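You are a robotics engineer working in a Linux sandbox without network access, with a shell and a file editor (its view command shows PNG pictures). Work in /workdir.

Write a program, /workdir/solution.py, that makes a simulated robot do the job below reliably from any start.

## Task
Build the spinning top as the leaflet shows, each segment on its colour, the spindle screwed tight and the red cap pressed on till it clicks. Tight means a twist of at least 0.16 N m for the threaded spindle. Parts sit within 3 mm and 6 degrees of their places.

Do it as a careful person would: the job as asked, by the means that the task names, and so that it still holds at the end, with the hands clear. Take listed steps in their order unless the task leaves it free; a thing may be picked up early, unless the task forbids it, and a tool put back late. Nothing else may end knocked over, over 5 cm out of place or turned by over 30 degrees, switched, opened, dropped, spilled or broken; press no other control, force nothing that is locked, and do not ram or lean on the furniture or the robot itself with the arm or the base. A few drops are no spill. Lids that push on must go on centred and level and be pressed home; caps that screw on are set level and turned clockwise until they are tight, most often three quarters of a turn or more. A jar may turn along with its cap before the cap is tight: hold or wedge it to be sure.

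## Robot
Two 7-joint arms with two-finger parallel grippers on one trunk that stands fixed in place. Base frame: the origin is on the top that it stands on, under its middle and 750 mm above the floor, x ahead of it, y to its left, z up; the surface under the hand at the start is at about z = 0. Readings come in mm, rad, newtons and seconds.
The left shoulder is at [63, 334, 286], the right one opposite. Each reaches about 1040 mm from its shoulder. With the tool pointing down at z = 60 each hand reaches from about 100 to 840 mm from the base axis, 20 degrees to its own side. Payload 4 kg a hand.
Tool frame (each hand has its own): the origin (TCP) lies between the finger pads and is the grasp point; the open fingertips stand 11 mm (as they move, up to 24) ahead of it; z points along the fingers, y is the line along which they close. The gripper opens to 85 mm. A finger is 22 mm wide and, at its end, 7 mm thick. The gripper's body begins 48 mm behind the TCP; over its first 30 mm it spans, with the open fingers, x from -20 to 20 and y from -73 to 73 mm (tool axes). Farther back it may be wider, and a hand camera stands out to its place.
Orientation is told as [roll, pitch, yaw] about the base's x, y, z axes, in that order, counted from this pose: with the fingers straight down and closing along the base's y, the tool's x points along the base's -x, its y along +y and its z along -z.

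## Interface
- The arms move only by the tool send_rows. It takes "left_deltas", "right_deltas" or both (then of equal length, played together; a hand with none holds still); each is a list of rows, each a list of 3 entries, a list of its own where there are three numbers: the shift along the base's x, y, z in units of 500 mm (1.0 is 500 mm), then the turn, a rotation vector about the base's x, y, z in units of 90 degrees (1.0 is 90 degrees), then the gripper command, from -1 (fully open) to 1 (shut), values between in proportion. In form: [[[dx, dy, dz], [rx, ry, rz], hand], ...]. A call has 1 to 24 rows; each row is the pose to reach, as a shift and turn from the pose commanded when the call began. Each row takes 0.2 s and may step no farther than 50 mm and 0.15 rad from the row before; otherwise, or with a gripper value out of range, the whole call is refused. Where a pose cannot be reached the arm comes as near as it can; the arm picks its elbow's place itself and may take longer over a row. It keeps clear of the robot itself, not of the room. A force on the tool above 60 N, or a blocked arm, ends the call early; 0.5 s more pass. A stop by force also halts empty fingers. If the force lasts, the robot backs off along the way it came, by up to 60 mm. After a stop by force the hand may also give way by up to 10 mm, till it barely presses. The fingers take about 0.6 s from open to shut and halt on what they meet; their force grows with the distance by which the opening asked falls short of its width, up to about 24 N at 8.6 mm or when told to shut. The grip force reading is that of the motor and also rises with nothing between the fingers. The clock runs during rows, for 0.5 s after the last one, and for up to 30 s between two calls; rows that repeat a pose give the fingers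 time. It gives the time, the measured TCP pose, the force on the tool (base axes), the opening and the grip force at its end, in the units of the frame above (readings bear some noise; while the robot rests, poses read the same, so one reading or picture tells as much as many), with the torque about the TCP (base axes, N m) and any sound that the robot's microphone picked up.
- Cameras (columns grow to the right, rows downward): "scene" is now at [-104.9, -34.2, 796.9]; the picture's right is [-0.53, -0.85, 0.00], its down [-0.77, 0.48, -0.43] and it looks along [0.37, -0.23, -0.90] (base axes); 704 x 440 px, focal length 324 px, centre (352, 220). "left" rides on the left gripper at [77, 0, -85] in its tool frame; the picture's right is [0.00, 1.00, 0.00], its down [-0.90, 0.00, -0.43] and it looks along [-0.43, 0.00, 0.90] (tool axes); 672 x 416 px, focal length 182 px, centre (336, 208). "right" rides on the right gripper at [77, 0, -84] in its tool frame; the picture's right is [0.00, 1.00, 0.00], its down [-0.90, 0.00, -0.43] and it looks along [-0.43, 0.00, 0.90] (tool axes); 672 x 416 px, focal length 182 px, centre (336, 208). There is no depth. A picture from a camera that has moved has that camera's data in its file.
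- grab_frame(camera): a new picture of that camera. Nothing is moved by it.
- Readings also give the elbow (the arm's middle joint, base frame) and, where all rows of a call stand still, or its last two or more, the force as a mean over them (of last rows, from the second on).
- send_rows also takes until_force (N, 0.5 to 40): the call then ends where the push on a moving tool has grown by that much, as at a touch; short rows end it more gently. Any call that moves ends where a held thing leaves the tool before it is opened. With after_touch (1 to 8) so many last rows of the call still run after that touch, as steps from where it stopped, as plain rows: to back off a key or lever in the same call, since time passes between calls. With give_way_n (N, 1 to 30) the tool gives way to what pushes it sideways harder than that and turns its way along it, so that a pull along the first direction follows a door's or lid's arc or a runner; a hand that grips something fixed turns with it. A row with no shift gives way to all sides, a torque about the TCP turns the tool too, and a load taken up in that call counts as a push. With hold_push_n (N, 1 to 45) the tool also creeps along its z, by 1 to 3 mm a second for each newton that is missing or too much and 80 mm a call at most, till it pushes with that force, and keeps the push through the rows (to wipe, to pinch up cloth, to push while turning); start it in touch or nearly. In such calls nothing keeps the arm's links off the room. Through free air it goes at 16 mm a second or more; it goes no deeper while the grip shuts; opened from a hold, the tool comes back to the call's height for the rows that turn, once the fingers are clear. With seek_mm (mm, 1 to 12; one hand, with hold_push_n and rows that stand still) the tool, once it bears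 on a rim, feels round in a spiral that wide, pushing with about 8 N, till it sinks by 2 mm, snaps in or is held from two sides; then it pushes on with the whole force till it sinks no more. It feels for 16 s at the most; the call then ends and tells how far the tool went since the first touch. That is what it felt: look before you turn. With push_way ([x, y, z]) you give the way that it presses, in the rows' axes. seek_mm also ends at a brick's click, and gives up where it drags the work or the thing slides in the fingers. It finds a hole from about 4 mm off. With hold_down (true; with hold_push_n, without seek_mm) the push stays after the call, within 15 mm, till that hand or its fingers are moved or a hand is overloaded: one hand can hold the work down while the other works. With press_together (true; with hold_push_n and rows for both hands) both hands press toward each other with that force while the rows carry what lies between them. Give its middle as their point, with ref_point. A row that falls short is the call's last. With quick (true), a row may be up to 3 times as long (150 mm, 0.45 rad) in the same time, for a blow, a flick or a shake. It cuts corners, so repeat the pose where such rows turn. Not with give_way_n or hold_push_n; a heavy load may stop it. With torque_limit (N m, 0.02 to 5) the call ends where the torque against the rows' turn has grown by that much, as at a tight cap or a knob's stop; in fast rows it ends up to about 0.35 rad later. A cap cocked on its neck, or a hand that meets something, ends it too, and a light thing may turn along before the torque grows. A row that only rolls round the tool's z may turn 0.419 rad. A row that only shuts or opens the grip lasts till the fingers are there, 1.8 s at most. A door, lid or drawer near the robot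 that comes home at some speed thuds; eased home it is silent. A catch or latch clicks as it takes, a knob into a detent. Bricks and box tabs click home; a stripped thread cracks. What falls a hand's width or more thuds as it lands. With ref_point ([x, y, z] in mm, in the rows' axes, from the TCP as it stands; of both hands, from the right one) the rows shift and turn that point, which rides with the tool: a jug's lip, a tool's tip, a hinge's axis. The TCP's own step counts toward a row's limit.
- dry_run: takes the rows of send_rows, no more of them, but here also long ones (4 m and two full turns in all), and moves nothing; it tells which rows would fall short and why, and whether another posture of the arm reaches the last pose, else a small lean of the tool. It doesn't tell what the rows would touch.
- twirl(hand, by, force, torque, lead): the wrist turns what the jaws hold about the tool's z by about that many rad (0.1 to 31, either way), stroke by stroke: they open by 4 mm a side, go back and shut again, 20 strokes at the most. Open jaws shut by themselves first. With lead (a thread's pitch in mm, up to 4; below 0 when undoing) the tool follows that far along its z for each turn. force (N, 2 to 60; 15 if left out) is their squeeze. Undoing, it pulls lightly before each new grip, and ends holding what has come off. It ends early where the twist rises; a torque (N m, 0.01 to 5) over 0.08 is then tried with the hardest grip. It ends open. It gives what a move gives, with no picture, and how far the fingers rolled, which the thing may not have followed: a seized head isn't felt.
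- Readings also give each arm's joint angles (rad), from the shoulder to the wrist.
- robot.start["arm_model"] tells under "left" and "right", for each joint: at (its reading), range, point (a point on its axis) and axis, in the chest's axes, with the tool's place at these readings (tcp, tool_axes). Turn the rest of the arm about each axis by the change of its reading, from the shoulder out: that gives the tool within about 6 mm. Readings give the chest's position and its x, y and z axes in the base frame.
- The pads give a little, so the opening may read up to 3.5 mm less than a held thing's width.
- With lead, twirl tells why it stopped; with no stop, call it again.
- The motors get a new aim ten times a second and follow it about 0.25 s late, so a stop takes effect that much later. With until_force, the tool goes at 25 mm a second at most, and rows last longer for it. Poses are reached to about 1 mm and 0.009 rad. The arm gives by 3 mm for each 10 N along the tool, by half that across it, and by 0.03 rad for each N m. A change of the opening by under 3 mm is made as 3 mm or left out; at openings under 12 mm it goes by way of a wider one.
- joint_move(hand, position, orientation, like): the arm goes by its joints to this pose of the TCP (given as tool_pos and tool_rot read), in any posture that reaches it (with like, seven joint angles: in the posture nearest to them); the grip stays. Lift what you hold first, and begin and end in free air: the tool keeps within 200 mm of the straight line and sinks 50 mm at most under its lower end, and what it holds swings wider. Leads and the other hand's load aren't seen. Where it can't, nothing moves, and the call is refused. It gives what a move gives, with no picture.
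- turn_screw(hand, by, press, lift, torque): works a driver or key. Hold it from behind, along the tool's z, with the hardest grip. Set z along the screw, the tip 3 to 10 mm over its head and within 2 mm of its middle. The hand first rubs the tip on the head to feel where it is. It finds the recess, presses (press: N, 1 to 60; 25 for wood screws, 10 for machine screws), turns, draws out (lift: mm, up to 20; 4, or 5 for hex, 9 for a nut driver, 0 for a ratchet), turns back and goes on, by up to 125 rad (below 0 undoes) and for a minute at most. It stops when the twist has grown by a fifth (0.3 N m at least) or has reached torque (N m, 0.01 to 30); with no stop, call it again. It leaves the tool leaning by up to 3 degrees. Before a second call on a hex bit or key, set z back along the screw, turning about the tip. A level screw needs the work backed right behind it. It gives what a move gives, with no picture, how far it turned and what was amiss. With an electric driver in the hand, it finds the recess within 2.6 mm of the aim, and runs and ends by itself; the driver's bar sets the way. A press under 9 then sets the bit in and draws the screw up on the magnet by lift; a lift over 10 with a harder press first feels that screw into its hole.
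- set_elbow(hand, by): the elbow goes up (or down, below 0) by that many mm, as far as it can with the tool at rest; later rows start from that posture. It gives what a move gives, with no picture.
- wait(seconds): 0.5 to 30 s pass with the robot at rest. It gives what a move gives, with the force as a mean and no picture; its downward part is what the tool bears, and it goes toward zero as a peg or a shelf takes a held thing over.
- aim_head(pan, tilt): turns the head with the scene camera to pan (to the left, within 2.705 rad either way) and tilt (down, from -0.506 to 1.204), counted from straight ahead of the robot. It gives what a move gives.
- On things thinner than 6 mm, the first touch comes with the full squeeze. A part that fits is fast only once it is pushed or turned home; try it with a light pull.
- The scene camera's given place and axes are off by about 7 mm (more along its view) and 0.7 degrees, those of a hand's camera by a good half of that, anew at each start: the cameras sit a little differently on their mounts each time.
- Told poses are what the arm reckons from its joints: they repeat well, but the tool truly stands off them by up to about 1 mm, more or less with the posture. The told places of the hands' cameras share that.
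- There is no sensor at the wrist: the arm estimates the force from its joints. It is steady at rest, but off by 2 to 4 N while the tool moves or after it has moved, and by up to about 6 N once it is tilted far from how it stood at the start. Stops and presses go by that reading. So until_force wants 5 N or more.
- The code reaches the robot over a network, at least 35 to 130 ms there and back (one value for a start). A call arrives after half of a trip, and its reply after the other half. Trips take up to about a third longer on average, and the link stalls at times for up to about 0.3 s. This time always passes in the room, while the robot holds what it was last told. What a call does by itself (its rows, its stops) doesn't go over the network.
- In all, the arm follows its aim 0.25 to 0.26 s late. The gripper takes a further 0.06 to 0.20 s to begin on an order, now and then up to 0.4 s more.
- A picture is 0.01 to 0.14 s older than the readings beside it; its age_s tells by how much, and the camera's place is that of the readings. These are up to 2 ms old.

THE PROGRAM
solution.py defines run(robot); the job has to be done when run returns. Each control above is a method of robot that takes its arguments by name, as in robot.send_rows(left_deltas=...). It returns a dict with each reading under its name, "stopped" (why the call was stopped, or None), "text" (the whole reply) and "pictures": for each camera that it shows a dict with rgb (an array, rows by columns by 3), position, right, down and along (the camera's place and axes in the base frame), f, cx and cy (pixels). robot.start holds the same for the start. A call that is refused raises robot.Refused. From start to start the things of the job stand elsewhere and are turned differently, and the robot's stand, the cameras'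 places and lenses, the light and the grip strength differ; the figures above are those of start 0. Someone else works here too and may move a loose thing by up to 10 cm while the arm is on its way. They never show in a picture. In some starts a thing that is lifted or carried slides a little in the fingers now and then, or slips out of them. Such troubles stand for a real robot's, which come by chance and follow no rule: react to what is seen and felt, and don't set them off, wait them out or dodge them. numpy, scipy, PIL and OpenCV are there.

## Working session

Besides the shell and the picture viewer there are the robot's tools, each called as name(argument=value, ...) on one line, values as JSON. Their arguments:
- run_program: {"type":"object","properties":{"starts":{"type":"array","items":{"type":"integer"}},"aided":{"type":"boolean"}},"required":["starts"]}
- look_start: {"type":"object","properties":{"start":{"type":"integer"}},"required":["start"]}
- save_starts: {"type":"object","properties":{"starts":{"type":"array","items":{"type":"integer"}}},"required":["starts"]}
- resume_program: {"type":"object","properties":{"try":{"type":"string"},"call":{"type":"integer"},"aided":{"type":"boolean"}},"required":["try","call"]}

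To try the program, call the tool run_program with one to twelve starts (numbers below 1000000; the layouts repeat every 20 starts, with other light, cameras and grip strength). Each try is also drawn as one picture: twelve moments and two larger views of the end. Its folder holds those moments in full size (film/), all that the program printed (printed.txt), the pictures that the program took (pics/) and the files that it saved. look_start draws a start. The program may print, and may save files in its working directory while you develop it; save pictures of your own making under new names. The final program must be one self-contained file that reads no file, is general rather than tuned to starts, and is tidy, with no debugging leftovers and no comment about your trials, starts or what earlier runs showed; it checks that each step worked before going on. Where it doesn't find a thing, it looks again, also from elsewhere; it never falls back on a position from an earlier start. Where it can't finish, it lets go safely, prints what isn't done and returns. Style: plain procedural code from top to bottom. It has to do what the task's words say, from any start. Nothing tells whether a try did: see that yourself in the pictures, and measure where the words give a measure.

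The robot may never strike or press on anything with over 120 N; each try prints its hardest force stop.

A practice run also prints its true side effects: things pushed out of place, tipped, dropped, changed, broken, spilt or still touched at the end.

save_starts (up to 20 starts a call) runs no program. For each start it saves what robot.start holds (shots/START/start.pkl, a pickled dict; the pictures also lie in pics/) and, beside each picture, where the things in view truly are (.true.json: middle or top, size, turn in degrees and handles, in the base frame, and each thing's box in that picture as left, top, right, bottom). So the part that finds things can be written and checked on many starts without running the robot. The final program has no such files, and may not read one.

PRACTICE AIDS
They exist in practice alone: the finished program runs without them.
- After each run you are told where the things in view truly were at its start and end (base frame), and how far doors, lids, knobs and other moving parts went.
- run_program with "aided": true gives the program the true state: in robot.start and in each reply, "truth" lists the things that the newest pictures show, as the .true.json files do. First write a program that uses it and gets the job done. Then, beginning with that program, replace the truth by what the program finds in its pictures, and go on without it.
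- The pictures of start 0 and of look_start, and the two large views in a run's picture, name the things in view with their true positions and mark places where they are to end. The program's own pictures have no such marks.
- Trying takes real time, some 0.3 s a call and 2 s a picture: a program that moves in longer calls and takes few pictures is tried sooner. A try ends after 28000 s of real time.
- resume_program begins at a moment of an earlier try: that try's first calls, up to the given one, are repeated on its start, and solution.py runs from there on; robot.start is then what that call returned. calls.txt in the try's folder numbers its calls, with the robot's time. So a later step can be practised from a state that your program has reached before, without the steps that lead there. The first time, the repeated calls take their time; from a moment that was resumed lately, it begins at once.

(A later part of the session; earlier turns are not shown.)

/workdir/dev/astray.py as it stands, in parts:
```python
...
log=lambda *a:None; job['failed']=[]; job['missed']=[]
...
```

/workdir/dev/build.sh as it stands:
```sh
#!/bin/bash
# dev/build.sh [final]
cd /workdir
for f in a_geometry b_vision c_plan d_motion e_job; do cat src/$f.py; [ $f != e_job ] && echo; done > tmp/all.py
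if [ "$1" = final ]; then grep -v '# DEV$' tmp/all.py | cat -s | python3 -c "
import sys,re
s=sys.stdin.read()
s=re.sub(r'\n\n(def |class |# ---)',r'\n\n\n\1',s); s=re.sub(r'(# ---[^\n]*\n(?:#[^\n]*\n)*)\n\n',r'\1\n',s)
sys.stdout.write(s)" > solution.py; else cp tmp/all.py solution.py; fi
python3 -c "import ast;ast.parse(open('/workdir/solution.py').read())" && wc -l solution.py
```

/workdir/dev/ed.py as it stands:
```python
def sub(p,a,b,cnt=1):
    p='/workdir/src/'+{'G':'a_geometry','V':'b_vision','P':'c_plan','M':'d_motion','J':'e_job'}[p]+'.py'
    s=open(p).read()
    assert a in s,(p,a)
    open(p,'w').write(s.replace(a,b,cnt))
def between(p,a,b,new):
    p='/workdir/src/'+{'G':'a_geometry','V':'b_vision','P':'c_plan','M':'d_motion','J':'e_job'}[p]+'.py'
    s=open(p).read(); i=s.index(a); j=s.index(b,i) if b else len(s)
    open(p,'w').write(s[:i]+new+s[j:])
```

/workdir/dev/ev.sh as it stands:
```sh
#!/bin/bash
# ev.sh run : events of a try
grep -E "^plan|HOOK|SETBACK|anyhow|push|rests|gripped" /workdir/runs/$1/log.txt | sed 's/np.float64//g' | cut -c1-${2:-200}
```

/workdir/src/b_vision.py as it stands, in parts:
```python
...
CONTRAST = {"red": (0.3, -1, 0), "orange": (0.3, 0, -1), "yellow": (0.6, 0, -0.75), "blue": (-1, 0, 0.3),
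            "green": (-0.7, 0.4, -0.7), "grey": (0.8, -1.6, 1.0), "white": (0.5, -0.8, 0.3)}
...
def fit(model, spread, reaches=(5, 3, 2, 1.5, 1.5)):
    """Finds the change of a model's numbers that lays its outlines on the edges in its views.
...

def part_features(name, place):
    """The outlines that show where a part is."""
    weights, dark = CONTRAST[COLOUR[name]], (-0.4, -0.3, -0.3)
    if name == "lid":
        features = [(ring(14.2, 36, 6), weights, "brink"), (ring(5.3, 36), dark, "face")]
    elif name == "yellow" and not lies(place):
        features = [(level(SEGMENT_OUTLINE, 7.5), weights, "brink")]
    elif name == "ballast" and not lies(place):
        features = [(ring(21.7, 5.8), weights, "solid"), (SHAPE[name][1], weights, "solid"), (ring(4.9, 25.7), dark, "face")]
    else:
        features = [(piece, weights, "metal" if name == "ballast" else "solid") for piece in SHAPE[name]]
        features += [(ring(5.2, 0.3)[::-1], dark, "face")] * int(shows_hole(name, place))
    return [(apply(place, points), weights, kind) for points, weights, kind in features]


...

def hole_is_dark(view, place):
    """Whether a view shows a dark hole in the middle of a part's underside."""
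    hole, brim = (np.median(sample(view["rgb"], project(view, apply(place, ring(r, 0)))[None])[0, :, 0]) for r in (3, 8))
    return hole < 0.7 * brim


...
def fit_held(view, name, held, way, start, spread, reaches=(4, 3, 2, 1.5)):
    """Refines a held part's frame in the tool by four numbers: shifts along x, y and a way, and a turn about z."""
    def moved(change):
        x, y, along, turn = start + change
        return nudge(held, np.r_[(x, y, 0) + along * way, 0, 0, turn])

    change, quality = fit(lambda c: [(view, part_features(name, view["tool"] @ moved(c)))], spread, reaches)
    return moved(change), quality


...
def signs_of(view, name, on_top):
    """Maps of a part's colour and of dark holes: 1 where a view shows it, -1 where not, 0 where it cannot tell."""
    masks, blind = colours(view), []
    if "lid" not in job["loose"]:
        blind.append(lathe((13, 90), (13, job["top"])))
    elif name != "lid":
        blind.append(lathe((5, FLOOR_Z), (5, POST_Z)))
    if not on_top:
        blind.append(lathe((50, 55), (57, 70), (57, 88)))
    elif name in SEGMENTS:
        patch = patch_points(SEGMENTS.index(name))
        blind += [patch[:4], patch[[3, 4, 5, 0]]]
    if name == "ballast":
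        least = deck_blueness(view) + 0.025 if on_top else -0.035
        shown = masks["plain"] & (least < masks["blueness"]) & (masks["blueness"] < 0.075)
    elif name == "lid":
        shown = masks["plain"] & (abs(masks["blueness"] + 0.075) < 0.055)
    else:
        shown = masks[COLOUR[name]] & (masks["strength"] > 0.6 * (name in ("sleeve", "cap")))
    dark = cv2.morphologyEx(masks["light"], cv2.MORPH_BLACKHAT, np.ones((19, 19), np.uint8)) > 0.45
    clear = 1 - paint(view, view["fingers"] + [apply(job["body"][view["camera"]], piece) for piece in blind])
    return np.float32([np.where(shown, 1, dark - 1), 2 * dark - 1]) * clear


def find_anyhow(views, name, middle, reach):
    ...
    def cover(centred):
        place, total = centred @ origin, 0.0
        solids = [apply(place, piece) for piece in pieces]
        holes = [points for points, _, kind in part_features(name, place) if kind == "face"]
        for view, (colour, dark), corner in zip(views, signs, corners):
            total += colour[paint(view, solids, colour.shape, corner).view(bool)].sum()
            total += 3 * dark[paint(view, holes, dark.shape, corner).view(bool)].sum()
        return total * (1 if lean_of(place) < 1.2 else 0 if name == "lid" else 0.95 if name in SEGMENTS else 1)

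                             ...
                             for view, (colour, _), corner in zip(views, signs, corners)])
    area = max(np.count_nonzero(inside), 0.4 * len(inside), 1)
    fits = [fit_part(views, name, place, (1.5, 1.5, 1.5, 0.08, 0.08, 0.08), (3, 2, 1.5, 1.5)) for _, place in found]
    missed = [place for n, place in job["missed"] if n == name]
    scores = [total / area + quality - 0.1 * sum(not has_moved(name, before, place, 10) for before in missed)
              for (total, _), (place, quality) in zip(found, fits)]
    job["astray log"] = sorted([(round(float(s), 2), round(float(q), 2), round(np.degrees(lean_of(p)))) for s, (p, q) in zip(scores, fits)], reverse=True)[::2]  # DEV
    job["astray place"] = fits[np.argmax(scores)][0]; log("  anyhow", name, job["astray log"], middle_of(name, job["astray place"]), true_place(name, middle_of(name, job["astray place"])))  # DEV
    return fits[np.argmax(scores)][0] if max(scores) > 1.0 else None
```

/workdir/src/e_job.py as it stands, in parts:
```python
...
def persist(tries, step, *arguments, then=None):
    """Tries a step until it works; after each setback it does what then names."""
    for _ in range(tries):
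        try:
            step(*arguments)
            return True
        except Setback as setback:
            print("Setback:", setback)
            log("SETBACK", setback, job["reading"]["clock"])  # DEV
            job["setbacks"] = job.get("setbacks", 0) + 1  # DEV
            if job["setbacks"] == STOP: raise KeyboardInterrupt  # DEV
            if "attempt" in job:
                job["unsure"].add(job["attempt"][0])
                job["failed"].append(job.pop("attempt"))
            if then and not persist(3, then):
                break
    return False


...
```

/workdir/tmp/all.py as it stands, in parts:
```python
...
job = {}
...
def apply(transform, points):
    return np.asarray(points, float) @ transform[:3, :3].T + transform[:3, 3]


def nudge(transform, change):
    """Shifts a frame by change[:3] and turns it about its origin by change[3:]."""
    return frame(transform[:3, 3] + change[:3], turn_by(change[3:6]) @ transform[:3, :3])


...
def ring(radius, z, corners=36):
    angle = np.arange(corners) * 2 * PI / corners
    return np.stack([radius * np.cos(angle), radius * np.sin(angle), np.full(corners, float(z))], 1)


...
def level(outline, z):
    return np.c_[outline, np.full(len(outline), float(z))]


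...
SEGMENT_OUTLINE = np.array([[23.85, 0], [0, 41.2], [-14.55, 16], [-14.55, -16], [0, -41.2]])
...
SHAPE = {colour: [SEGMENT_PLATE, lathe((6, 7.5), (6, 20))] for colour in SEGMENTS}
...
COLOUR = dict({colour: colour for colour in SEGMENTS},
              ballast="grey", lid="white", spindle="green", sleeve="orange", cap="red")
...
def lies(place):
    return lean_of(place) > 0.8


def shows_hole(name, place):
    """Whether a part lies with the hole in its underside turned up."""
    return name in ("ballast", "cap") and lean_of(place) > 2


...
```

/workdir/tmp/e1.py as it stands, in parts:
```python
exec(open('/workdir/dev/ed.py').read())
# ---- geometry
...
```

View /workdir/tmp/a.png

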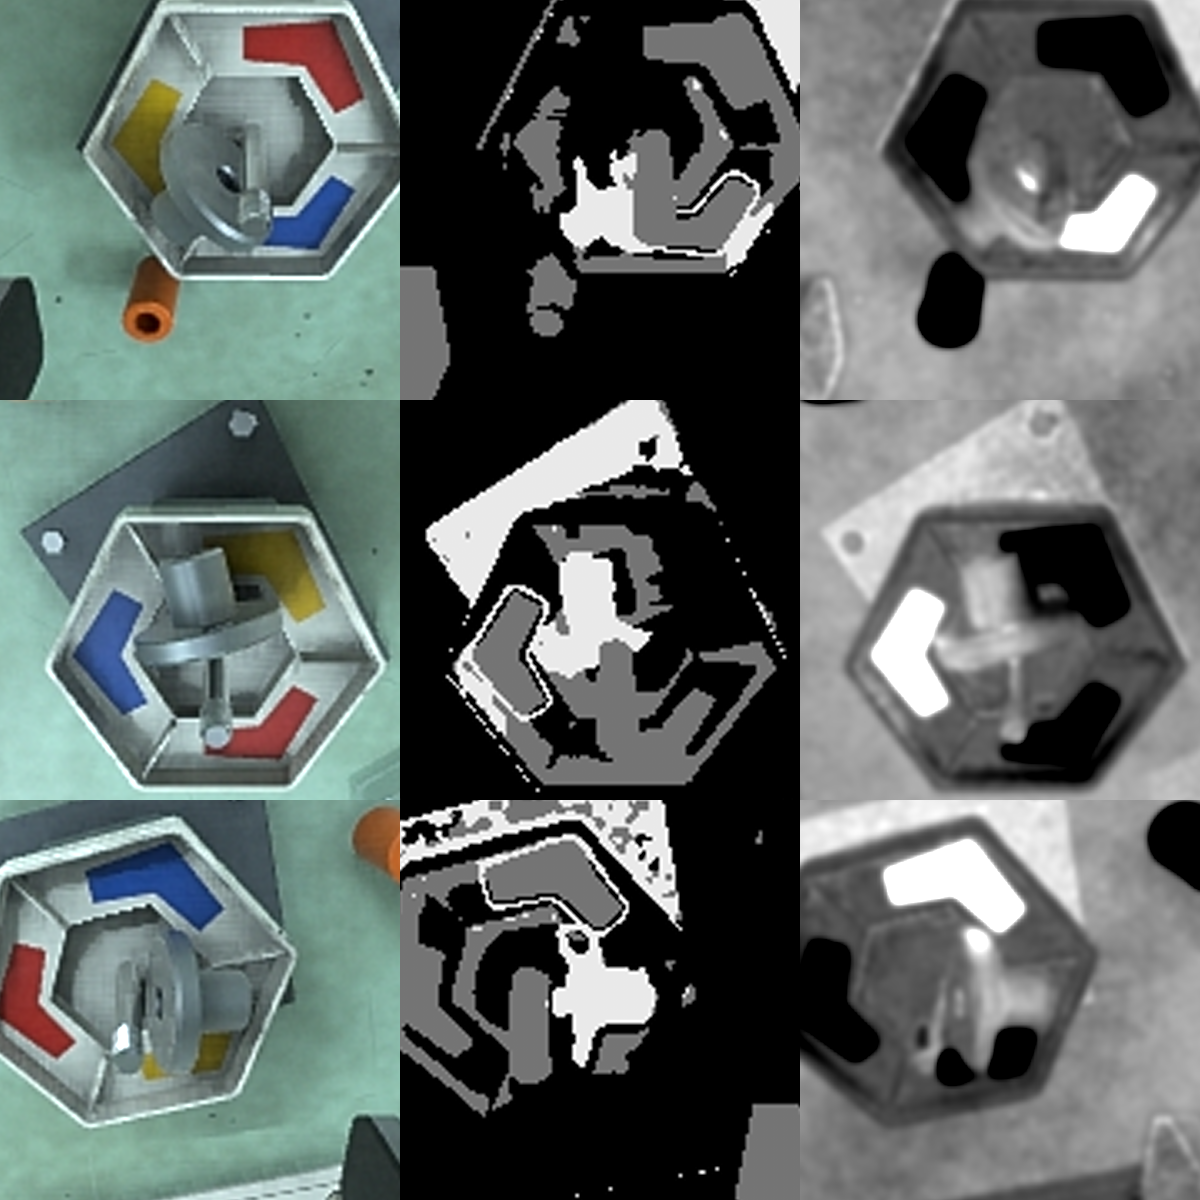

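```bash
cd /workdir && cp src/b_vision.py tmp/bv.py && for w in 1.0 0.5 0.25; do cp tmp/bv.py src/b_vision.py; W=$w python3 - <<'E'
import os
exec(open('/workdir/dev/ed.py').read())
sub('V','''    return np.float32([np.where(shown, 1, dark - 1), 2 * dark - 1]) * clear''','''    mirrored = (name == "ballast") * (masks["strength"] < 0.5) * ~masks["mat"]
    return np.float32([np.where(shown, 1, (dark - 1) * np.where(mirrored, %s, 1)), 2 * dark - 1]) * clear'''%os.environ['W'])
E
echo "== $w"; python3 dev/astray.py '040_*' 'ballast_(after|inspect)' | cut -c1-150 &  python3 dev/astray.py '028_*' 'ballast_stray(left|right)44' | cut -c1-150; wait; done; cp tmp/bv.py src/b_vision.py
```

```text
== 1.0
040_start2 ballast_after 0.88 err [-13.4  -3.4   1.8] tilt 93/99 [(0.88, 0.3, 93), (0.88, 0.3, 93), (0.86, 0.27, 92), (0.81, 0.23, 92)] 2.4s
040_start2 ballast_inspect 0.35 err [-275.3  -70.1  -39.9] tilt 116/99 [(0.35, 0.26, 116), (0.31, 0.33, 52), (0.29, 0.22, 125), (0.21, 0.2, 131)] 2.5s
040_start2 ballast_after 0.91 err [-0.7  3.   2.6] tilt 95/99 [(0.91, 0.35, 95), (0.83, 0.27, 100), (0.81, 0.26, 95), (0.8, 0.24, 92)] 2.2s
040_start2 ballast_after 0.96 err [-2.5  1.6  1.8] tilt 101/99 [(0.96, 0.37, 101), (0.94, 0.35, 100), (0.88, 0.3, 100), (0.87, 0.27, 94)] 2.4s
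040_start2 ballast_inspect 0.52 err [-258.5  -14.3  -44.3] tilt 129/99 [(0.52, 0.36, 129), (0.49, 0.31, 130), (0.44, 0.28, 129), (0.29, 0.23, 56)] 2.7
028_start1 ballast_strayleft44 1.29 err [-1.6 -0.6  1.6] tilt 144/142 [(1.29, 0.46, 144), (1.26, 0.43, 142), (1.08, 0.25, 46), (1.04, 0.2, 45)] 2.9s
028_start1 ballast_strayright44 1.25 err [-3.1  4.2  8.7] tilt 133/142 [(1.25, 0.4, 133), (1.18, 0.35, 22), (1.17, 0.34, 19), (1.17, 0.32, 139)] 2.8s
028_start2 ballast_strayleft44 1.64 err [ 0.  -0.1  0.7] tilt 22/22 [(1.64, 0.62, 22), (1.63, 0.62, 22), (1.42, 0.52, 164), (1.35, 0.44, 169)] 2.9s
028_start2 ballast_strayright44 1.78 err [0.1 0.2 0.3] tilt 23/22 [(1.78, 0.73, 23), (1.77, 0.71, 23), (1.38, 0.47, 170), (1.36, 0.44, 169)] 3.1s
028_start4 ballast_strayleft44 1.38 err [-0.2 -0.2 -0. ] tilt 145/147 [(1.38, 0.64, 145), (1.38, 0.63, 143), (1.15, 0.48, 50), (1.12, 0.45, 50)] 2.8s
028_start4 ballast_strayright44 1.33 err [-0.3 -0.5  0.2] tilt 143/147 [(1.33, 0.64, 143), (1.33, 0.63, 143), (0.91, 0.38, 54), (0.86, 0.33, 48)] 2.8s
== 0.5
040_start2 ballast_after 0.94 err [-0.7  0.9  0.1] tilt 100/99 [(0.94, 0.47, 100), (0.9, 0.43, 100), (0.88, 0.4, 100), (0.82, 0.34, 101)] 2.5s
040_start2 ballast_inspect 0.55 err [-257.9  -11.9  -42.2] tilt 126/99 [(0.55, 0.32, 126), (0.53, 0.29, 125), (0.51, 0.32, 80), (0.49, 0.26, 127)] 2.6
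040_start2 ballast_after 0.87 err [-1.5  1.   2.1] tilt 103/99 [(0.87, 0.4, 103), (0.85, 0.38, 102), (0.73, 0.21, 25), (0.72, 0.2, 27)] 2.5s
040_start2 ballast_after 0.88 err [-2.3  1.8  2.6] tilt 102/99 [(0.88, 0.4, 102), (0.87, 0.39, 102), (0.87, 0.38, 101), (0.73, 0.19, 21)] 2.5s
040_start2 ballast_inspect 0.65 err [-256.9  -14.7  -43.1] tilt 131/99 [(0.65, 0.35, 131), (0.62, 0.31, 127), (0.54, 0.29, 83), (0.39, 0.18, 52)] 2.6s
== 0.25
040_start2 ballast_after 0.97 err [-0.3  0.7  1. ] tilt 101/99 [(0.97, 0.46, 101), (0.87, 0.36, 101), (0.76, 0.19, 25), (0.76, 0.18, 22)] 2.7s
040_start2 ballast_inspect 0.64 err [-255.9  -15.6  -42. ] tilt 128/99 [(0.64, 0.32, 128), (0.6, 0.32, 81), (0.6, 0.27, 128), (0.57, 0.31, 93)] 2.6s
040_start2 ballast_after 0.96 err [-1.1  0.6  1.4] tilt 103/99 [(0.96, 0.45, 103), (0.87, 0.35, 102), (0.83, 0.31, 95), (0.81, 0.19, 21)] 2.7s
040_start2 ballast_after 0.94 err [-2.4  1.7  2.2] tilt 101/99 [(0.94, 0.4, 101), (0.93, 0.39, 102), (0.86, 0.21, 27), (0.84, 0.18, 25)] 2.7s
040_start2 ballast_inspect 0.74 err [-255.2  -15.3  -41.1] tilt 131/99 [(0.74, 0.34, 131), (0.67, 0.33, 80), (0.65, 0.32, 81), (0.53, 0.22, 52)] 2.6s
028_start1 ballast_strayleft44 1.14 err [-3.2  3.3 11.7] tilt 129/142 [(1.14, 0.31, 129), (1.13, 0.3, 131), (1.11, 0.28, 130), (1.04, 0.21, 19)] 3.0s
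028_start1 ballast_strayright44 1.29 err [-2.8  4.6  9. ] tilt 140/142 [(1.29, 0.4, 140), (1.27, 0.38, 139), (1.24, 0.34, 19), (1.23, 0.34, 19)] 3.2s
028_start2 ballast_strayleft44 1.67 err [-0.  -0.1  0.6] tilt 22/22 [(1.67, 0.62, 22), (1.66, 0.62, 22), (1.44, 0.49, 170), (1.42, 0.47, 169)] 3.1s
028_start2 ballast_strayright44 1.81 err [0.2 0.2 0.2] tilt 22/22 [(1.81, 0.72, 22), (1.79, 0.71, 22), (1.36, 0.4, 177), (1.33, 0.37, 170)] 3.1s
028_start4 ballast_strayleft44 1.43 err [-0.2 -0.2 -0.3] tilt 147/147 [(1.43, 0.64, 148), (1.42, 0.63, 144), (1.16, 0.44, 47), (0.84, 0.12, 43)] 2.9sTraceback (most recent call last):
  File "/workdir/dev/astray.py", line 19, in <module>
    else: find_anyhow(views,n,b['body'][v['camera']][:3,3]+UP*98,60)
          ~~~~~~~~~~~^^^^^^^^^^^^^^^^^^^^^^^^^^^^^^^^^^^^^^^^^^^^^^^
  File "<string>", line 772, in find_anyhow
  File "<string>", line 629, in fit_part
  File "<string>", line 602, in fit
  File "<string>", line 599, in misses
IndexError: index 598 is out of bounds for axis 0 with size 540
Traceback (most recent call last):
  File "/workdir/dev/astray.py", line 19, in <module>
    else: find_anyhow(views,n,b['body'][v['camera']][:3,3]+UP*98,60)
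          ~~~~~~~~~~~^^^^^^^^^^^^^^^^^^^^^^^^^^^^^^^^^^^^^^^^^^^^^^^
  File "<string>", line 772, in find_anyhow
  File "<string>", line 629, in fit_part
  File "<string>", line 602, in fit
  File "<string>", line 599, in misses
IndexError: index 614 is out of bounds for axis 0 with size 540
```

```bash
cd /workdir && python3 - <<'E'
exec(open('/workdir/dev/ed.py').read())
sub('V','''    return np.float32([np.where(shown, 1, dark - 1), 2 * dark - 1]) * clear''','''    mirrored = (name == "ballast") * (masks["strength"] < 0.5) * ~masks["mat"]
    return np.float32([np.where(shown, 1, (dark - 1) * (1 - 0.5 * mirrored)), 2 * dark - 1]) * clear''')
between('V','def part_features(name, place):','def hole_is_dark(','''def outlines_of(name, rest):
    """The outlines, in its own frame, that show where a part is that rests about so."""
    weights, dark = CONTRAST[COLOUR[name]], (-0.4, -0.3, -0.3)
    if name == "lid":
        return [(ring(14.2, 36, 6), weights, "brink"), (ring(5.3, 36), dark, "face")]
    if name == "yellow" and not lies(rest):
        return [(level(SEGMENT_OUTLINE, 7.5), weights, "brink")]
    if name == "ballast" and not lies(rest):
        return [(ring(21.7, 5.8), weights, "solid"), (SHAPE[name][1], weights, "solid"), (ring(4.9, 25.7), dark, "face")]
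    solids = [(piece, weights, "metal" if name == "ballast" else "solid") for piece in SHAPE[name]]
    return solids + [(ring(5.2, 0.3)[::-1], dark, "face")] * int(shows_hole(name, rest))


def placed(outlines, place):
    return [(apply(place, points), weights, kind) for points, weights, kind in outlines]


def fit_part(views, name, place, spread, reaches=(5, 3, 2, 1.5, 1.5)):
    """Refines a part's frame; spread is for its shift and turn along the base's axes."""
    outlines = outlines_of(name, place)
    change, quality = fit(lambda c: [(view, placed(outlines, nudge(place, c))) for view in views], spread, reaches)
    return nudge(place, change), quality


''')
sub('V','''    change, quality = fit(lambda c: [(view, part_features(name, view["tool"] @ moved(c)))], spread, reaches)''','''    outlines = outlines_of(name, view["tool"] @ held)
    change, quality = fit(lambda c: [(view, placed(outlines, view["tool"] @ moved(c)))], spread, reaches)''')
sub('V','''        holes = [points for points, _, kind in part_features(name, place) if kind == "face"]''','''        holes = [apply(place, points) for points, _, kind in outlines_of(name, place) if kind == "face"]''')
sub('V','''if max(scores) > 1.0 else None''','''if max(scores) > (0.8 if name == "ballast" else 1.0) else None''')
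sub('J','''        except Setback as setback:''','''        except (Setback, ValueError, LookupError, cv2.error) as setback:''')
sub('J','''            log("SETBACK", setback, job["reading"]["clock"])  # DEV
''','''            log("SETBACK", setback, job["reading"]["clock"])  # DEV
            if not isinstance(setback, Setback): import traceback; print("CRASH", traceback.format_exc())  # DEV
''')
E
grep -n part_features src/*.py; echo "def part_features(n,p): return placed(outlines_of(n,p),p)" >> dev/lib.py
python3 dev/astray.py '040_*' 'ballast_(after|inspect)' | cut -c1-150 &  python3 dev/astray.py '028_*' 'ballast_stray(left|right)' | cut -c1-150; wait; dev/build.sh
```

```text
040_start2 ballast_after 0.94 err [-0.7  0.9  0.1] tilt 100/99 [(0.94, 0.47, 100), (0.9, 0.43, 100), (0.88, 0.4, 100), (0.82, 0.34, 101)] 2.5s
040_start2 ballast_inspect 0.55 err [-257.9  -11.9  -42.2] tilt 126/99 [(0.55, 0.32, 126), (0.53, 0.29, 125), (0.51, 0.32, 80), (0.49, 0.26, 127)] 2.6
040_start2 ballast_after 0.87 err [-1.5  1.   2.1] tilt 103/99 [(0.87, 0.4, 103), (0.85, 0.38, 102), (0.73, 0.21, 25), (0.72, 0.2, 27)] 2.7s
040_start2 ballast_after 0.88 err [-2.3  1.8  2.6] tilt 102/99 [(0.88, 0.4, 102), (0.87, 0.39, 102), (0.87, 0.38, 101), (0.73, 0.19, 21)] 2.5s
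040_start2 ballast_inspect 0.65 err [-256.9  -14.7  -43.1] tilt 131/99 [(0.65, 0.35, 131), (0.62, 0.31, 127), (0.54, 0.29, 83), (0.39, 0.18, 52)] 2.6s
028_start1 ballast_strayleft44 1.26 err [-1.7 -0.5  1.6] tilt 145/142 [(1.26, 0.46, 145), (1.15, 0.36, 44), (1.15, 0.33, 125), (1.0, 0.2, 20)] 2.9s
028_start1 ballast_strayleft90 1.21 err [-1.5 -1.   2.3] tilt 143/142 [(1.21, 0.46, 143), (1.19, 0.44, 141), (0.96, 0.18, 12), (0.95, 0.17, 12)] 2.9s
028_start1 ballast_strayright44 1.30 err [-2.4  4.5  8.8] tilt 137/142 [(1.3, 0.4, 137), (1.24, 0.35, 19), (1.24, 0.35, 19), (1.24, 0.34, 138)] 3.2s
028_start1 ballast_strayright90 1.41 err [-2.1 -2.1  1.3] tilt 143/142 [(1.41, 0.47, 143), (1.4, 0.46, 144), (1.23, 0.31, 14), (1.22, 0.3, 16)] 3.0s
028_start2 ballast_strayleft44 1.68 err [ 0.  -0.1  0.6] tilt 22/22 [(1.68, 0.64, 22), (1.67, 0.63, 22), (1.43, 0.5, 166), (1.42, 0.49, 171)] 3.1s
028_start2 ballast_strayleft90 1.71 err [-0.   0.1  1.4] tilt 23/22 [(1.71, 0.65, 23), (1.69, 0.63, 22), (1.49, 0.52, 168), (1.47, 0.5, 165)] 3.1s
028_start2 ballast_strayright44 1.80 err [0.2 0.2 0.2] tilt 22/22 [(1.8, 0.73, 22), (1.79, 0.71, 22), (1.31, 0.37, 176), (1.3, 0.36, 173)] 3.0s
028_start2 ballast_strayright90 1.77 err [0.1 0.3 0.7] tilt 23/22 [(1.77, 0.7, 23), (1.77, 0.69, 22), (1.45, 0.46, 176), (1.44, 0.44, 175)] 3.2s
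028_start4 ballast_strayleft44 1.46 err [-0.3 -0.2 -0.2] tilt 147/147 [(1.46, 0.65, 147), (1.44, 0.63, 147), (1.27, 0.54, 47), (1.21, 0.47, 48)] 2.9s
028_start4 ballast_strayleft90 1.48 err [-0.1 -0.   0.8] tilt 144/147 [(1.48, 0.58, 144), (1.46, 0.57, 144), (1.25, 0.42, 47), (1.22, 0.4, 47)] 2.9s
028_start4 ballast_strayright44 1.39 err [-0.5 -0.4  0.2] tilt 143/147 [(1.39, 0.65, 143), (1.39, 0.64, 142), (1.1, 0.5, 47), (1.0, 0.4, 51)] 2.9s
028_start4 ballast_strayright90 1.44 err [-0.2 -0.7  0.6] tilt 143/147 [(1.44, 0.66, 143), (1.44, 0.65, 142), (1.06, 0.38, 49), (1.01, 0.34, 43)] 2.8s
2083 solution.py
```

resume_program(try="037_start2", call=73, aided=true)

```text
start 2: the program ran to its end; ended at 1198 s after 605 calls; force stops 0; side effects: none; picture: runs/041_start2/film.png
truly, at the start (base frame, mm): ballast weight middle [387.0, 185.0, 13.0], turned -157.0 degrees; colour segment middle [422.0, 286.0, 10.0], turned 49.0 degrees; colour segment middle [185.0, 346.0, 10.0], turned -138.0 degrees; colour segment middle [62.0, 122.0, 10.0], turned -140.0 degrees; dome lid middle [338.0, -146.0, 18.0], turned -53.0 degrees; grip sleeve middle [284.0, 114.0, 19.0], turned 17.0 degrees; threaded spindle middle [106.0, -106.0, 10.0], turned 26.0 degrees; end cap middle [366.0, -344.0, 11.0], turned 107.0 degrees; spinning top body middle [293.0, 10.0, 62.0], turned -90.0 degrees; leaflet middle [537.0, -25.0, 133.0], turned -90.0 degrees
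truly, at the end (base frame, mm): ballast weight middle [293.0, 10.0, 68.0], turned 117.0 degrees; colour segment middle [293.0, -20.0, 74.0], turned -92.0 degrees; colour segment middle [319.0, 24.0, 74.0], turned 28.0 degrees; colour segment middle [268.0, 26.0, 74.0], turned 149.0 degrees; dome lid middle [293.0, 10.0, 86.0], turned 28.0 degrees; grip sleeve middle [293.0, 10.0, 139.0], turned 2.0 degrees; threaded spindle middle [293.0, 10.0, 137.0], turned -65.0 degrees; end cap middle [293.0, 10.0, 172.0], turned -43.0 degrees; wafer cone middle [387.0, -732.0, 49.0], turned -90.0 degrees; wafer rim middle [277.0, -715.0, 9.0], turned -98.0 degrees; wafer cone middle [387.0, -800.0, 49.0], turned -90.0 degrees
Setback: the ballast is not to be seen
Setback: the lid is not where it was seen
The top is built.
```

```bash
cd /workdir && grep -n -B8 -A14 "SETBACK the lid" runs/041_start2/log.txt | cut -c1-330; grep -c joints runs/041_start2/log.txt; grep joints runs/041_start2/log.txt | head -20; for s in 3 4; do echo "== $s"; ls runs/037_start$s | grep 'lid_' | tr '\n' ' '; dev/ev.sh 037_start$s 200 | grep -A12 "HOOK lid" | head -16; done
```

```text
86-  colour 0.9
87-  joints right [-0.604, -0.052, 0.168, 1.674, 0.01, 1.517, -0.007]
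88-search ['lid'] {'lid': [339.0, -147.0], 'sleeve': [283.0, 112.0], 'spindle': [76.0, -110.0], 'cap': [371.0, -343.0]}
89-plan lid right 60 0 fit [338.7, -146.75, 47.11, 1.25, 0.0]
90-  measure lid 1 [([337.19, -146.36, 0.0], 6, 0, 1.23), ([337.21, -146.38, 0.0], 7, 0, 1.23)] 698.1 ('TRUE', [338.0, -146.0, 18.0], -53.0, 0)
91-  closer [ 0.5  -0.74] 0.22 ('TRUE', [287.0, -139.0, 18.0], -55.0, 0)
92-plan lid right 120 0 fit [337.19, -146.36, 47.11, 2.2, 0.0]
93-  measure lid 1 [] 704.9 ('TRUE', [287.0, -139.0, 18.0], -55.0, 0)
94:SETBACK the lid is not where it was seen 704.9
95-  away [array([ 337.9 , -146.4 ,  117.5 ,   -4.09,   -0.  ])] 704.9
96-  rests [('dome lid', [287.0, -139.0, 18.0], -55.0, 0)]
97-  after [ 0.3  1.1 68. ] 0.22 ('TRUE', [287.0, -139.0, 18.0], -55.0, 0)
98-  anyhow lid [(0.25, 0.25, 80), (0.21, 0.21, 86)] [349.36 -41.92 115.27] ('TRUE', [287.0, -139.0, 18.0], -55.0, 0)
99-search ['lid'] {'lid': [288.0, -139.0], 'sleeve': [283.0, 112.0], 'spindle': [76.0, -110.0], 'cap': [371.0, -343.0]}
100-  measure lid 3 [([286.79, -138.61, 0.0], 8, 0, 0.94), ([286.79, -138.61, 0.0], 8, 0, 0.94)] 769.3 ('TRUE', [287.0, -139.0, 18.0], -55.0, 0)
101-plan lid left 60 0 fit [286.79, -138.61, 47.11, 1.19, 0.0]
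102-  measure lid 1 [([286.66, -138.83, 0.0], 7, 0, 1.23), ([286.66, -138.81, 0.0], 7, 0, 1.23)] 775.2 ('TRUE', [287.0, -139.0, 18.0], -55.0, 0)
103-  closer [0.06 0.48] 0.59 ('TRUE', [287.0, -139.0, 18.0], -55.0, 0)
104-  gripped 25.2 40.8 [0.7 0.8 0.3]
105-  held [ 0.67 -0.1  46.9 ] 0.54 ('TRUE', [0.1, 0.2, 0.0], 0, -61.1)
106-  hold 25.2 0.54 0.65 [-0.  -0.  -0.9] [0. 0. 0.] 789.8 ('TRUE', [0.1, 0.4, -0.4], 0, -61.1) 
107-  body [1.96 1.7 ] 0.2 0.96
108-  over [-0.41 -0.09 56.07] 791.9
12
  joints left [-0.532, -0.051, 0.127, 1.674, 0.002, 1.517, 0.005]
  joints left [-0.454, -0.056, 0.192, 1.676, 0.012, 1.515, -0.009]
  joints right [-0.658, -0.051, 0.117, 1.674, 0.007, 1.517, -0.005]
  joints left [-0.438, -0.054, 0.175, 1.677, 0.005, 1.515, 0.005]
  joints right [-0.623, -0.052, 0.152, 1.674, 0.007, 1.517, 0.0]
  joints left [-0.45, -0.051, 0.157, 1.676, 0.012, 1.517, -0.007]
  joints right [-0.614, -0.054, 0.159, 1.676, 0.009, 1.515, -0.005]
  joints right [-0.604, -0.052, 0.168, 1.674, 0.01, 1.517, -0.007]
  joints left [-0.473, -0.052, 0.134, 1.676, 0.01, 1.515, -0.005]
  joints left [-0.597, -0.047, 0.023, 1.669, 0.0, 1.518, 0.012]
  joints right [-0.723, -0.047, 0.054, 1.672, 0.005, 1.515, 0.0]
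  joints right [-0.688, -0.045, 0.087, 1.667, 0.007, 1.524, 0.0]
== 3
k100_lid_inspect.pkl k101_lid_inspect.pkl k102_lid_measure.pkl k103_lid_measure.pkl k104_lid_measure.pkl k105_lid_measure.pkl k106_lid_measure.pkl k107_lid_inspect.pkl k108_lid_inspect.pkl k109_lid_inspect.pkl k110_lid_measure.pkl k111_lid_inspect.pkl k112_lid_inspect.pkl k113_lid_inspect.pkl k114_lid_measure.pkl k115_lid_measure.pkl k116_lid_measure.pkl k117_lid_inspect.pkl k118_lid_inspect.pkl k119_lid_inspect.pkl k120_lid_measure.pkl k121_lid_measure.pkl k122_lid_measure.pkl k123_lid_measure.pkl k124_lid_measure.pkl k125_lid_measure.pkl k126_lid_measure.pkl k127_lid_measure.pkl k128_lid_measure.pkl k129_lid_measure.pkl k130_lid_inspect.pkl k131_lid_inspect.pkl k132_lid_inspect.pkl k133_lid_measure.pkl k134_lid_measure.pkl k135_lid_measure.pkl k136_lid_measure.pkl k137_lid_measure.pkl k138_lid_measure.pkl k139_lid_measure.pkl k140_lid_measure.pkl k141_lid_measure.pkl k142_lid_inspect.pkl k143_lid_inspect.pkl k144_lid_inspect.pkl k145_lid_measure.pkl k146_lid_measure.pkl k147_lid_measure.pkl k148_lid_measure.pkl k149_lid_measure.pkl k150_lid_measure.pkl k151_lid_measure.pkl k152_lid_measure.pkl k153_lid_measure.pkl k154_lid_measure.pkl k58_lid_measure.pkl k59_lid_measure.pkl k60_lid_grip.pkl k61_lid_after.pkl k62_lid_after.pkl k63_lid_after.pkl k64_lid_inspect.pkl k65_lid_inspect.pkl k66_lid_inspect.pkl k67_lid_measure.pkl k68_lid_measure.pkl k69_lid_measure.pkl k70_lid_measure.pkl k71_lid_measure.pkl k72_lid_measure.pkl k73_lid_inspect.pkl k74_lid_inspect.pkl k75_lid_inspect.pkl k76_lid_measure.pkl k77_lid_measure.pkl k78_lid_inspect.pkl k79_lid_inspect.pkl k80_lid_inspect.pkl k81_lid_measure.pkl k82_lid_measure.pkl k83_lid_measure.pkl k84_lid_measure.pkl k85_lid_measure.pkl k86_lid_measure.pkl k87_lid_measure.pkl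 k88_lid_inspect.pkl k89_lid_inspect.pkl k90_lid_inspect.pkl k91_lid_measure.pkl k92_lid_inspect.pkl k93_lid_inspect.pkl k94_lid_inspect.pkl k95_lid_measure.pkl k96_lid_measure.pkl k97_lid_measure.pkl k98_lid_measure.pkl k99_lid_inspect.pkl   HOOK lid 78.0
SETBACK the lid slipped out of the fingers 687.7
  rests [('dome lid', [417.0, 1.0, 18.0], -81.0, 180)]
  anyhow lid [(0.37, 0.37, 89), (0.29, 0.29, 85)] [297.88 123.88  90.68] ('TRUE', [417.0, 1.0, 18.0], -81.0, 180)
  anyhow lid [(1.77, 0.88, 3), (1.73, 0.84, 6)] [417.53   1.94  -0.96] ('TRUE', [417.0, 1.0, 18.0], -81.0, 180)
plan lid right 120 0 fit [417.9, 2.69, 47.11, 1.74, 0.0]
plan lid right 180 0 fit [419.95, -6.71, 47.11, 2.79, 0.0]
plan lid right 240 0 fit [425.41, -1.75, 47.11, 3.84, 0.0]
plan lid left 120 0 fit [364.48, 52.29, 47.11, 2.02, 0.0]
SETBACK the lid is not where it was seen 809.9
  rests [('dome lid', [417.0, 1.0, 18.0], -81.0, 180)]
  anyhow lid [(1.82, 0.91, 4), (1.8, 0.9, 2)] [417.57   2.02  -0.62] ('TRUE', [417.0, 1.0, 18.0], -81.0, 180)
plan lid right 240 0 fit [418.07, 3.04, 47.11, 3.84, 0.0]
== 4
k100_lid_measure.pkl k101_lid_measure.pkl k102_lid_measure.pkl k103_lid_measure.pkl k104_lid_measure.pkl k105_lid_inspect.pkl k106_lid_inspect.pkl k107_lid_inspect.pkl k108_lid_measure.pkl k109_lid_measure.pkl k110_lid_measure.pkl k111_lid_measure.pkl k112_lid_measure.pkl k113_lid_measure.pkl k114_lid_measure.pkl k115_lid_measure.pkl k116_lid_measure.pkl k117_lid_measure.pkl k118_lid_inspect.pkl k119_lid_inspect.pkl k120_lid_inspect.pkl k121_lid_measure.pkl k122_lid_inspect.pkl k123_lid_inspect.pkl k124_lid_inspect.pkl k125_lid_measure.pkl k126_lid_measure.pkl k127_lid_measure.pkl k128_lid_measure.pkl k129_lid_measure.pkl k130_lid_measure.pkl k131_lid_measure.pkl k132_lid_inspect.pkl k133_lid_inspect.pkl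 k134_lid_inspect.pkl k135_lid_measure.pkl k136_lid_inspect.pkl k137_lid_inspect.pkl k138_lid_inspect.pkl k139_lid_measure.pkl k140_lid_measure.pkl k141_lid_measure.pkl k142_lid_measure.pkl k143_lid_measure.pkl k144_lid_measure.pkl k145_lid_measure.pkl k146_lid_measure.pkl k147_lid_measure.pkl k148_lid_measure.pkl k149_lid_measure.pkl k150_lid_inspect.pkl k151_lid_inspect.pkl k152_lid_inspect.pkl k153_lid_measure.pkl k154_lid_measure.pkl k155_lid_measure.pkl k156_lid_inspect.pkl k157_lid_inspect.pkl k158_lid_inspect.pkl k159_lid_measure.pkl k160_lid_inspect.pkl k161_lid_inspect.pkl k162_lid_inspect.pkl k163_lid_measure.pkl k58_lid_measure.pkl k59_lid_measure.pkl k60_lid_grip.pkl k61_lid_after.pkl k62_lid_after.pkl k63_lid_after.pkl k64_lid_inspect.pkl k65_lid_inspect.pkl k66_lid_inspect.pkl k67_lid_measure.pkl k68_lid_measure.pkl k69_lid_measure.pkl k70_lid_measure.pkl k71_lid_measure.pkl k72_lid_measure.pkl k73_lid_measure.pkl k74_lid_measure.pkl k75_lid_measure.pkl k76_lid_inspect.pkl k77_lid_inspect.pkl k78_lid_inspect.pkl k79_lid_measure.pkl k80_lid_measure.pkl k81_lid_measure.pkl k82_lid_measure.pkl k83_lid_measure.pkl k84_lid_measure.pkl k85_lid_measure.pkl k86_lid_measure.pkl k87_lid_measure.pkl k88_lid_measure.pkl k89_lid_measure.pkl k90_lid_inspect.pkl k91_lid_inspect.pkl k92_lid_inspect.pkl k93_lid_measure.pkl k94_lid_measure.pkl k95_lid_measure.pkl k96_lid_measure.pkl k97_lid_measure.pkl k98_lid_measure.pkl k99_lid_measure.pkl   HOOK lid 76.0
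SETBACK the lid slipped out of the fingers 862.2
  rests [('dome lid', [370.0, 91.0, 18.0], 165.0, 180)]
  anyhow lid [(0.26, 0.26, 86), (0.2, 0.2, 83)] [293.04  51.41 122.98] ('TRUE', [370.0, 91.0, 18.0], 165.0, 180)
  anyhow lid [(1.71, 0.9, 4), (1.46, 0.67, 6)] [369.59  91.86  -0.48] ('TRUE', [370.0, 91.0, 18.0], 165.0, 180)
plan lid right 240 0 fit [368.5, 92.39, 47.11, 3.92, 0.0]
plan lid left 0 0 fit [375.86, 97.01, 47.11, 0.06, 0.0]
plan lid right 180 0 fit [363.9, 91.8, 47.11, 3.23, 0.0]
plan lid left 240 0 fit [377.78, 91.6, 47.11, 4.23, 0.0]
plan lid left 60 0 fit [376.08, 98.31, 47.11, 0.84, 0.0]
SETBACK the lid is not where it was seen 1034.4
  rests [('dome lid', [370.0, 91.0, 18.0], 165.0, 180)]
  anyhow lid [(1.66, 0.84, 3), (1.58, 0.76, 4)] [370.41  92.25  -0.29] ('TRUE', [370.0, 91.0, 18.0], 165.0, 180)
```

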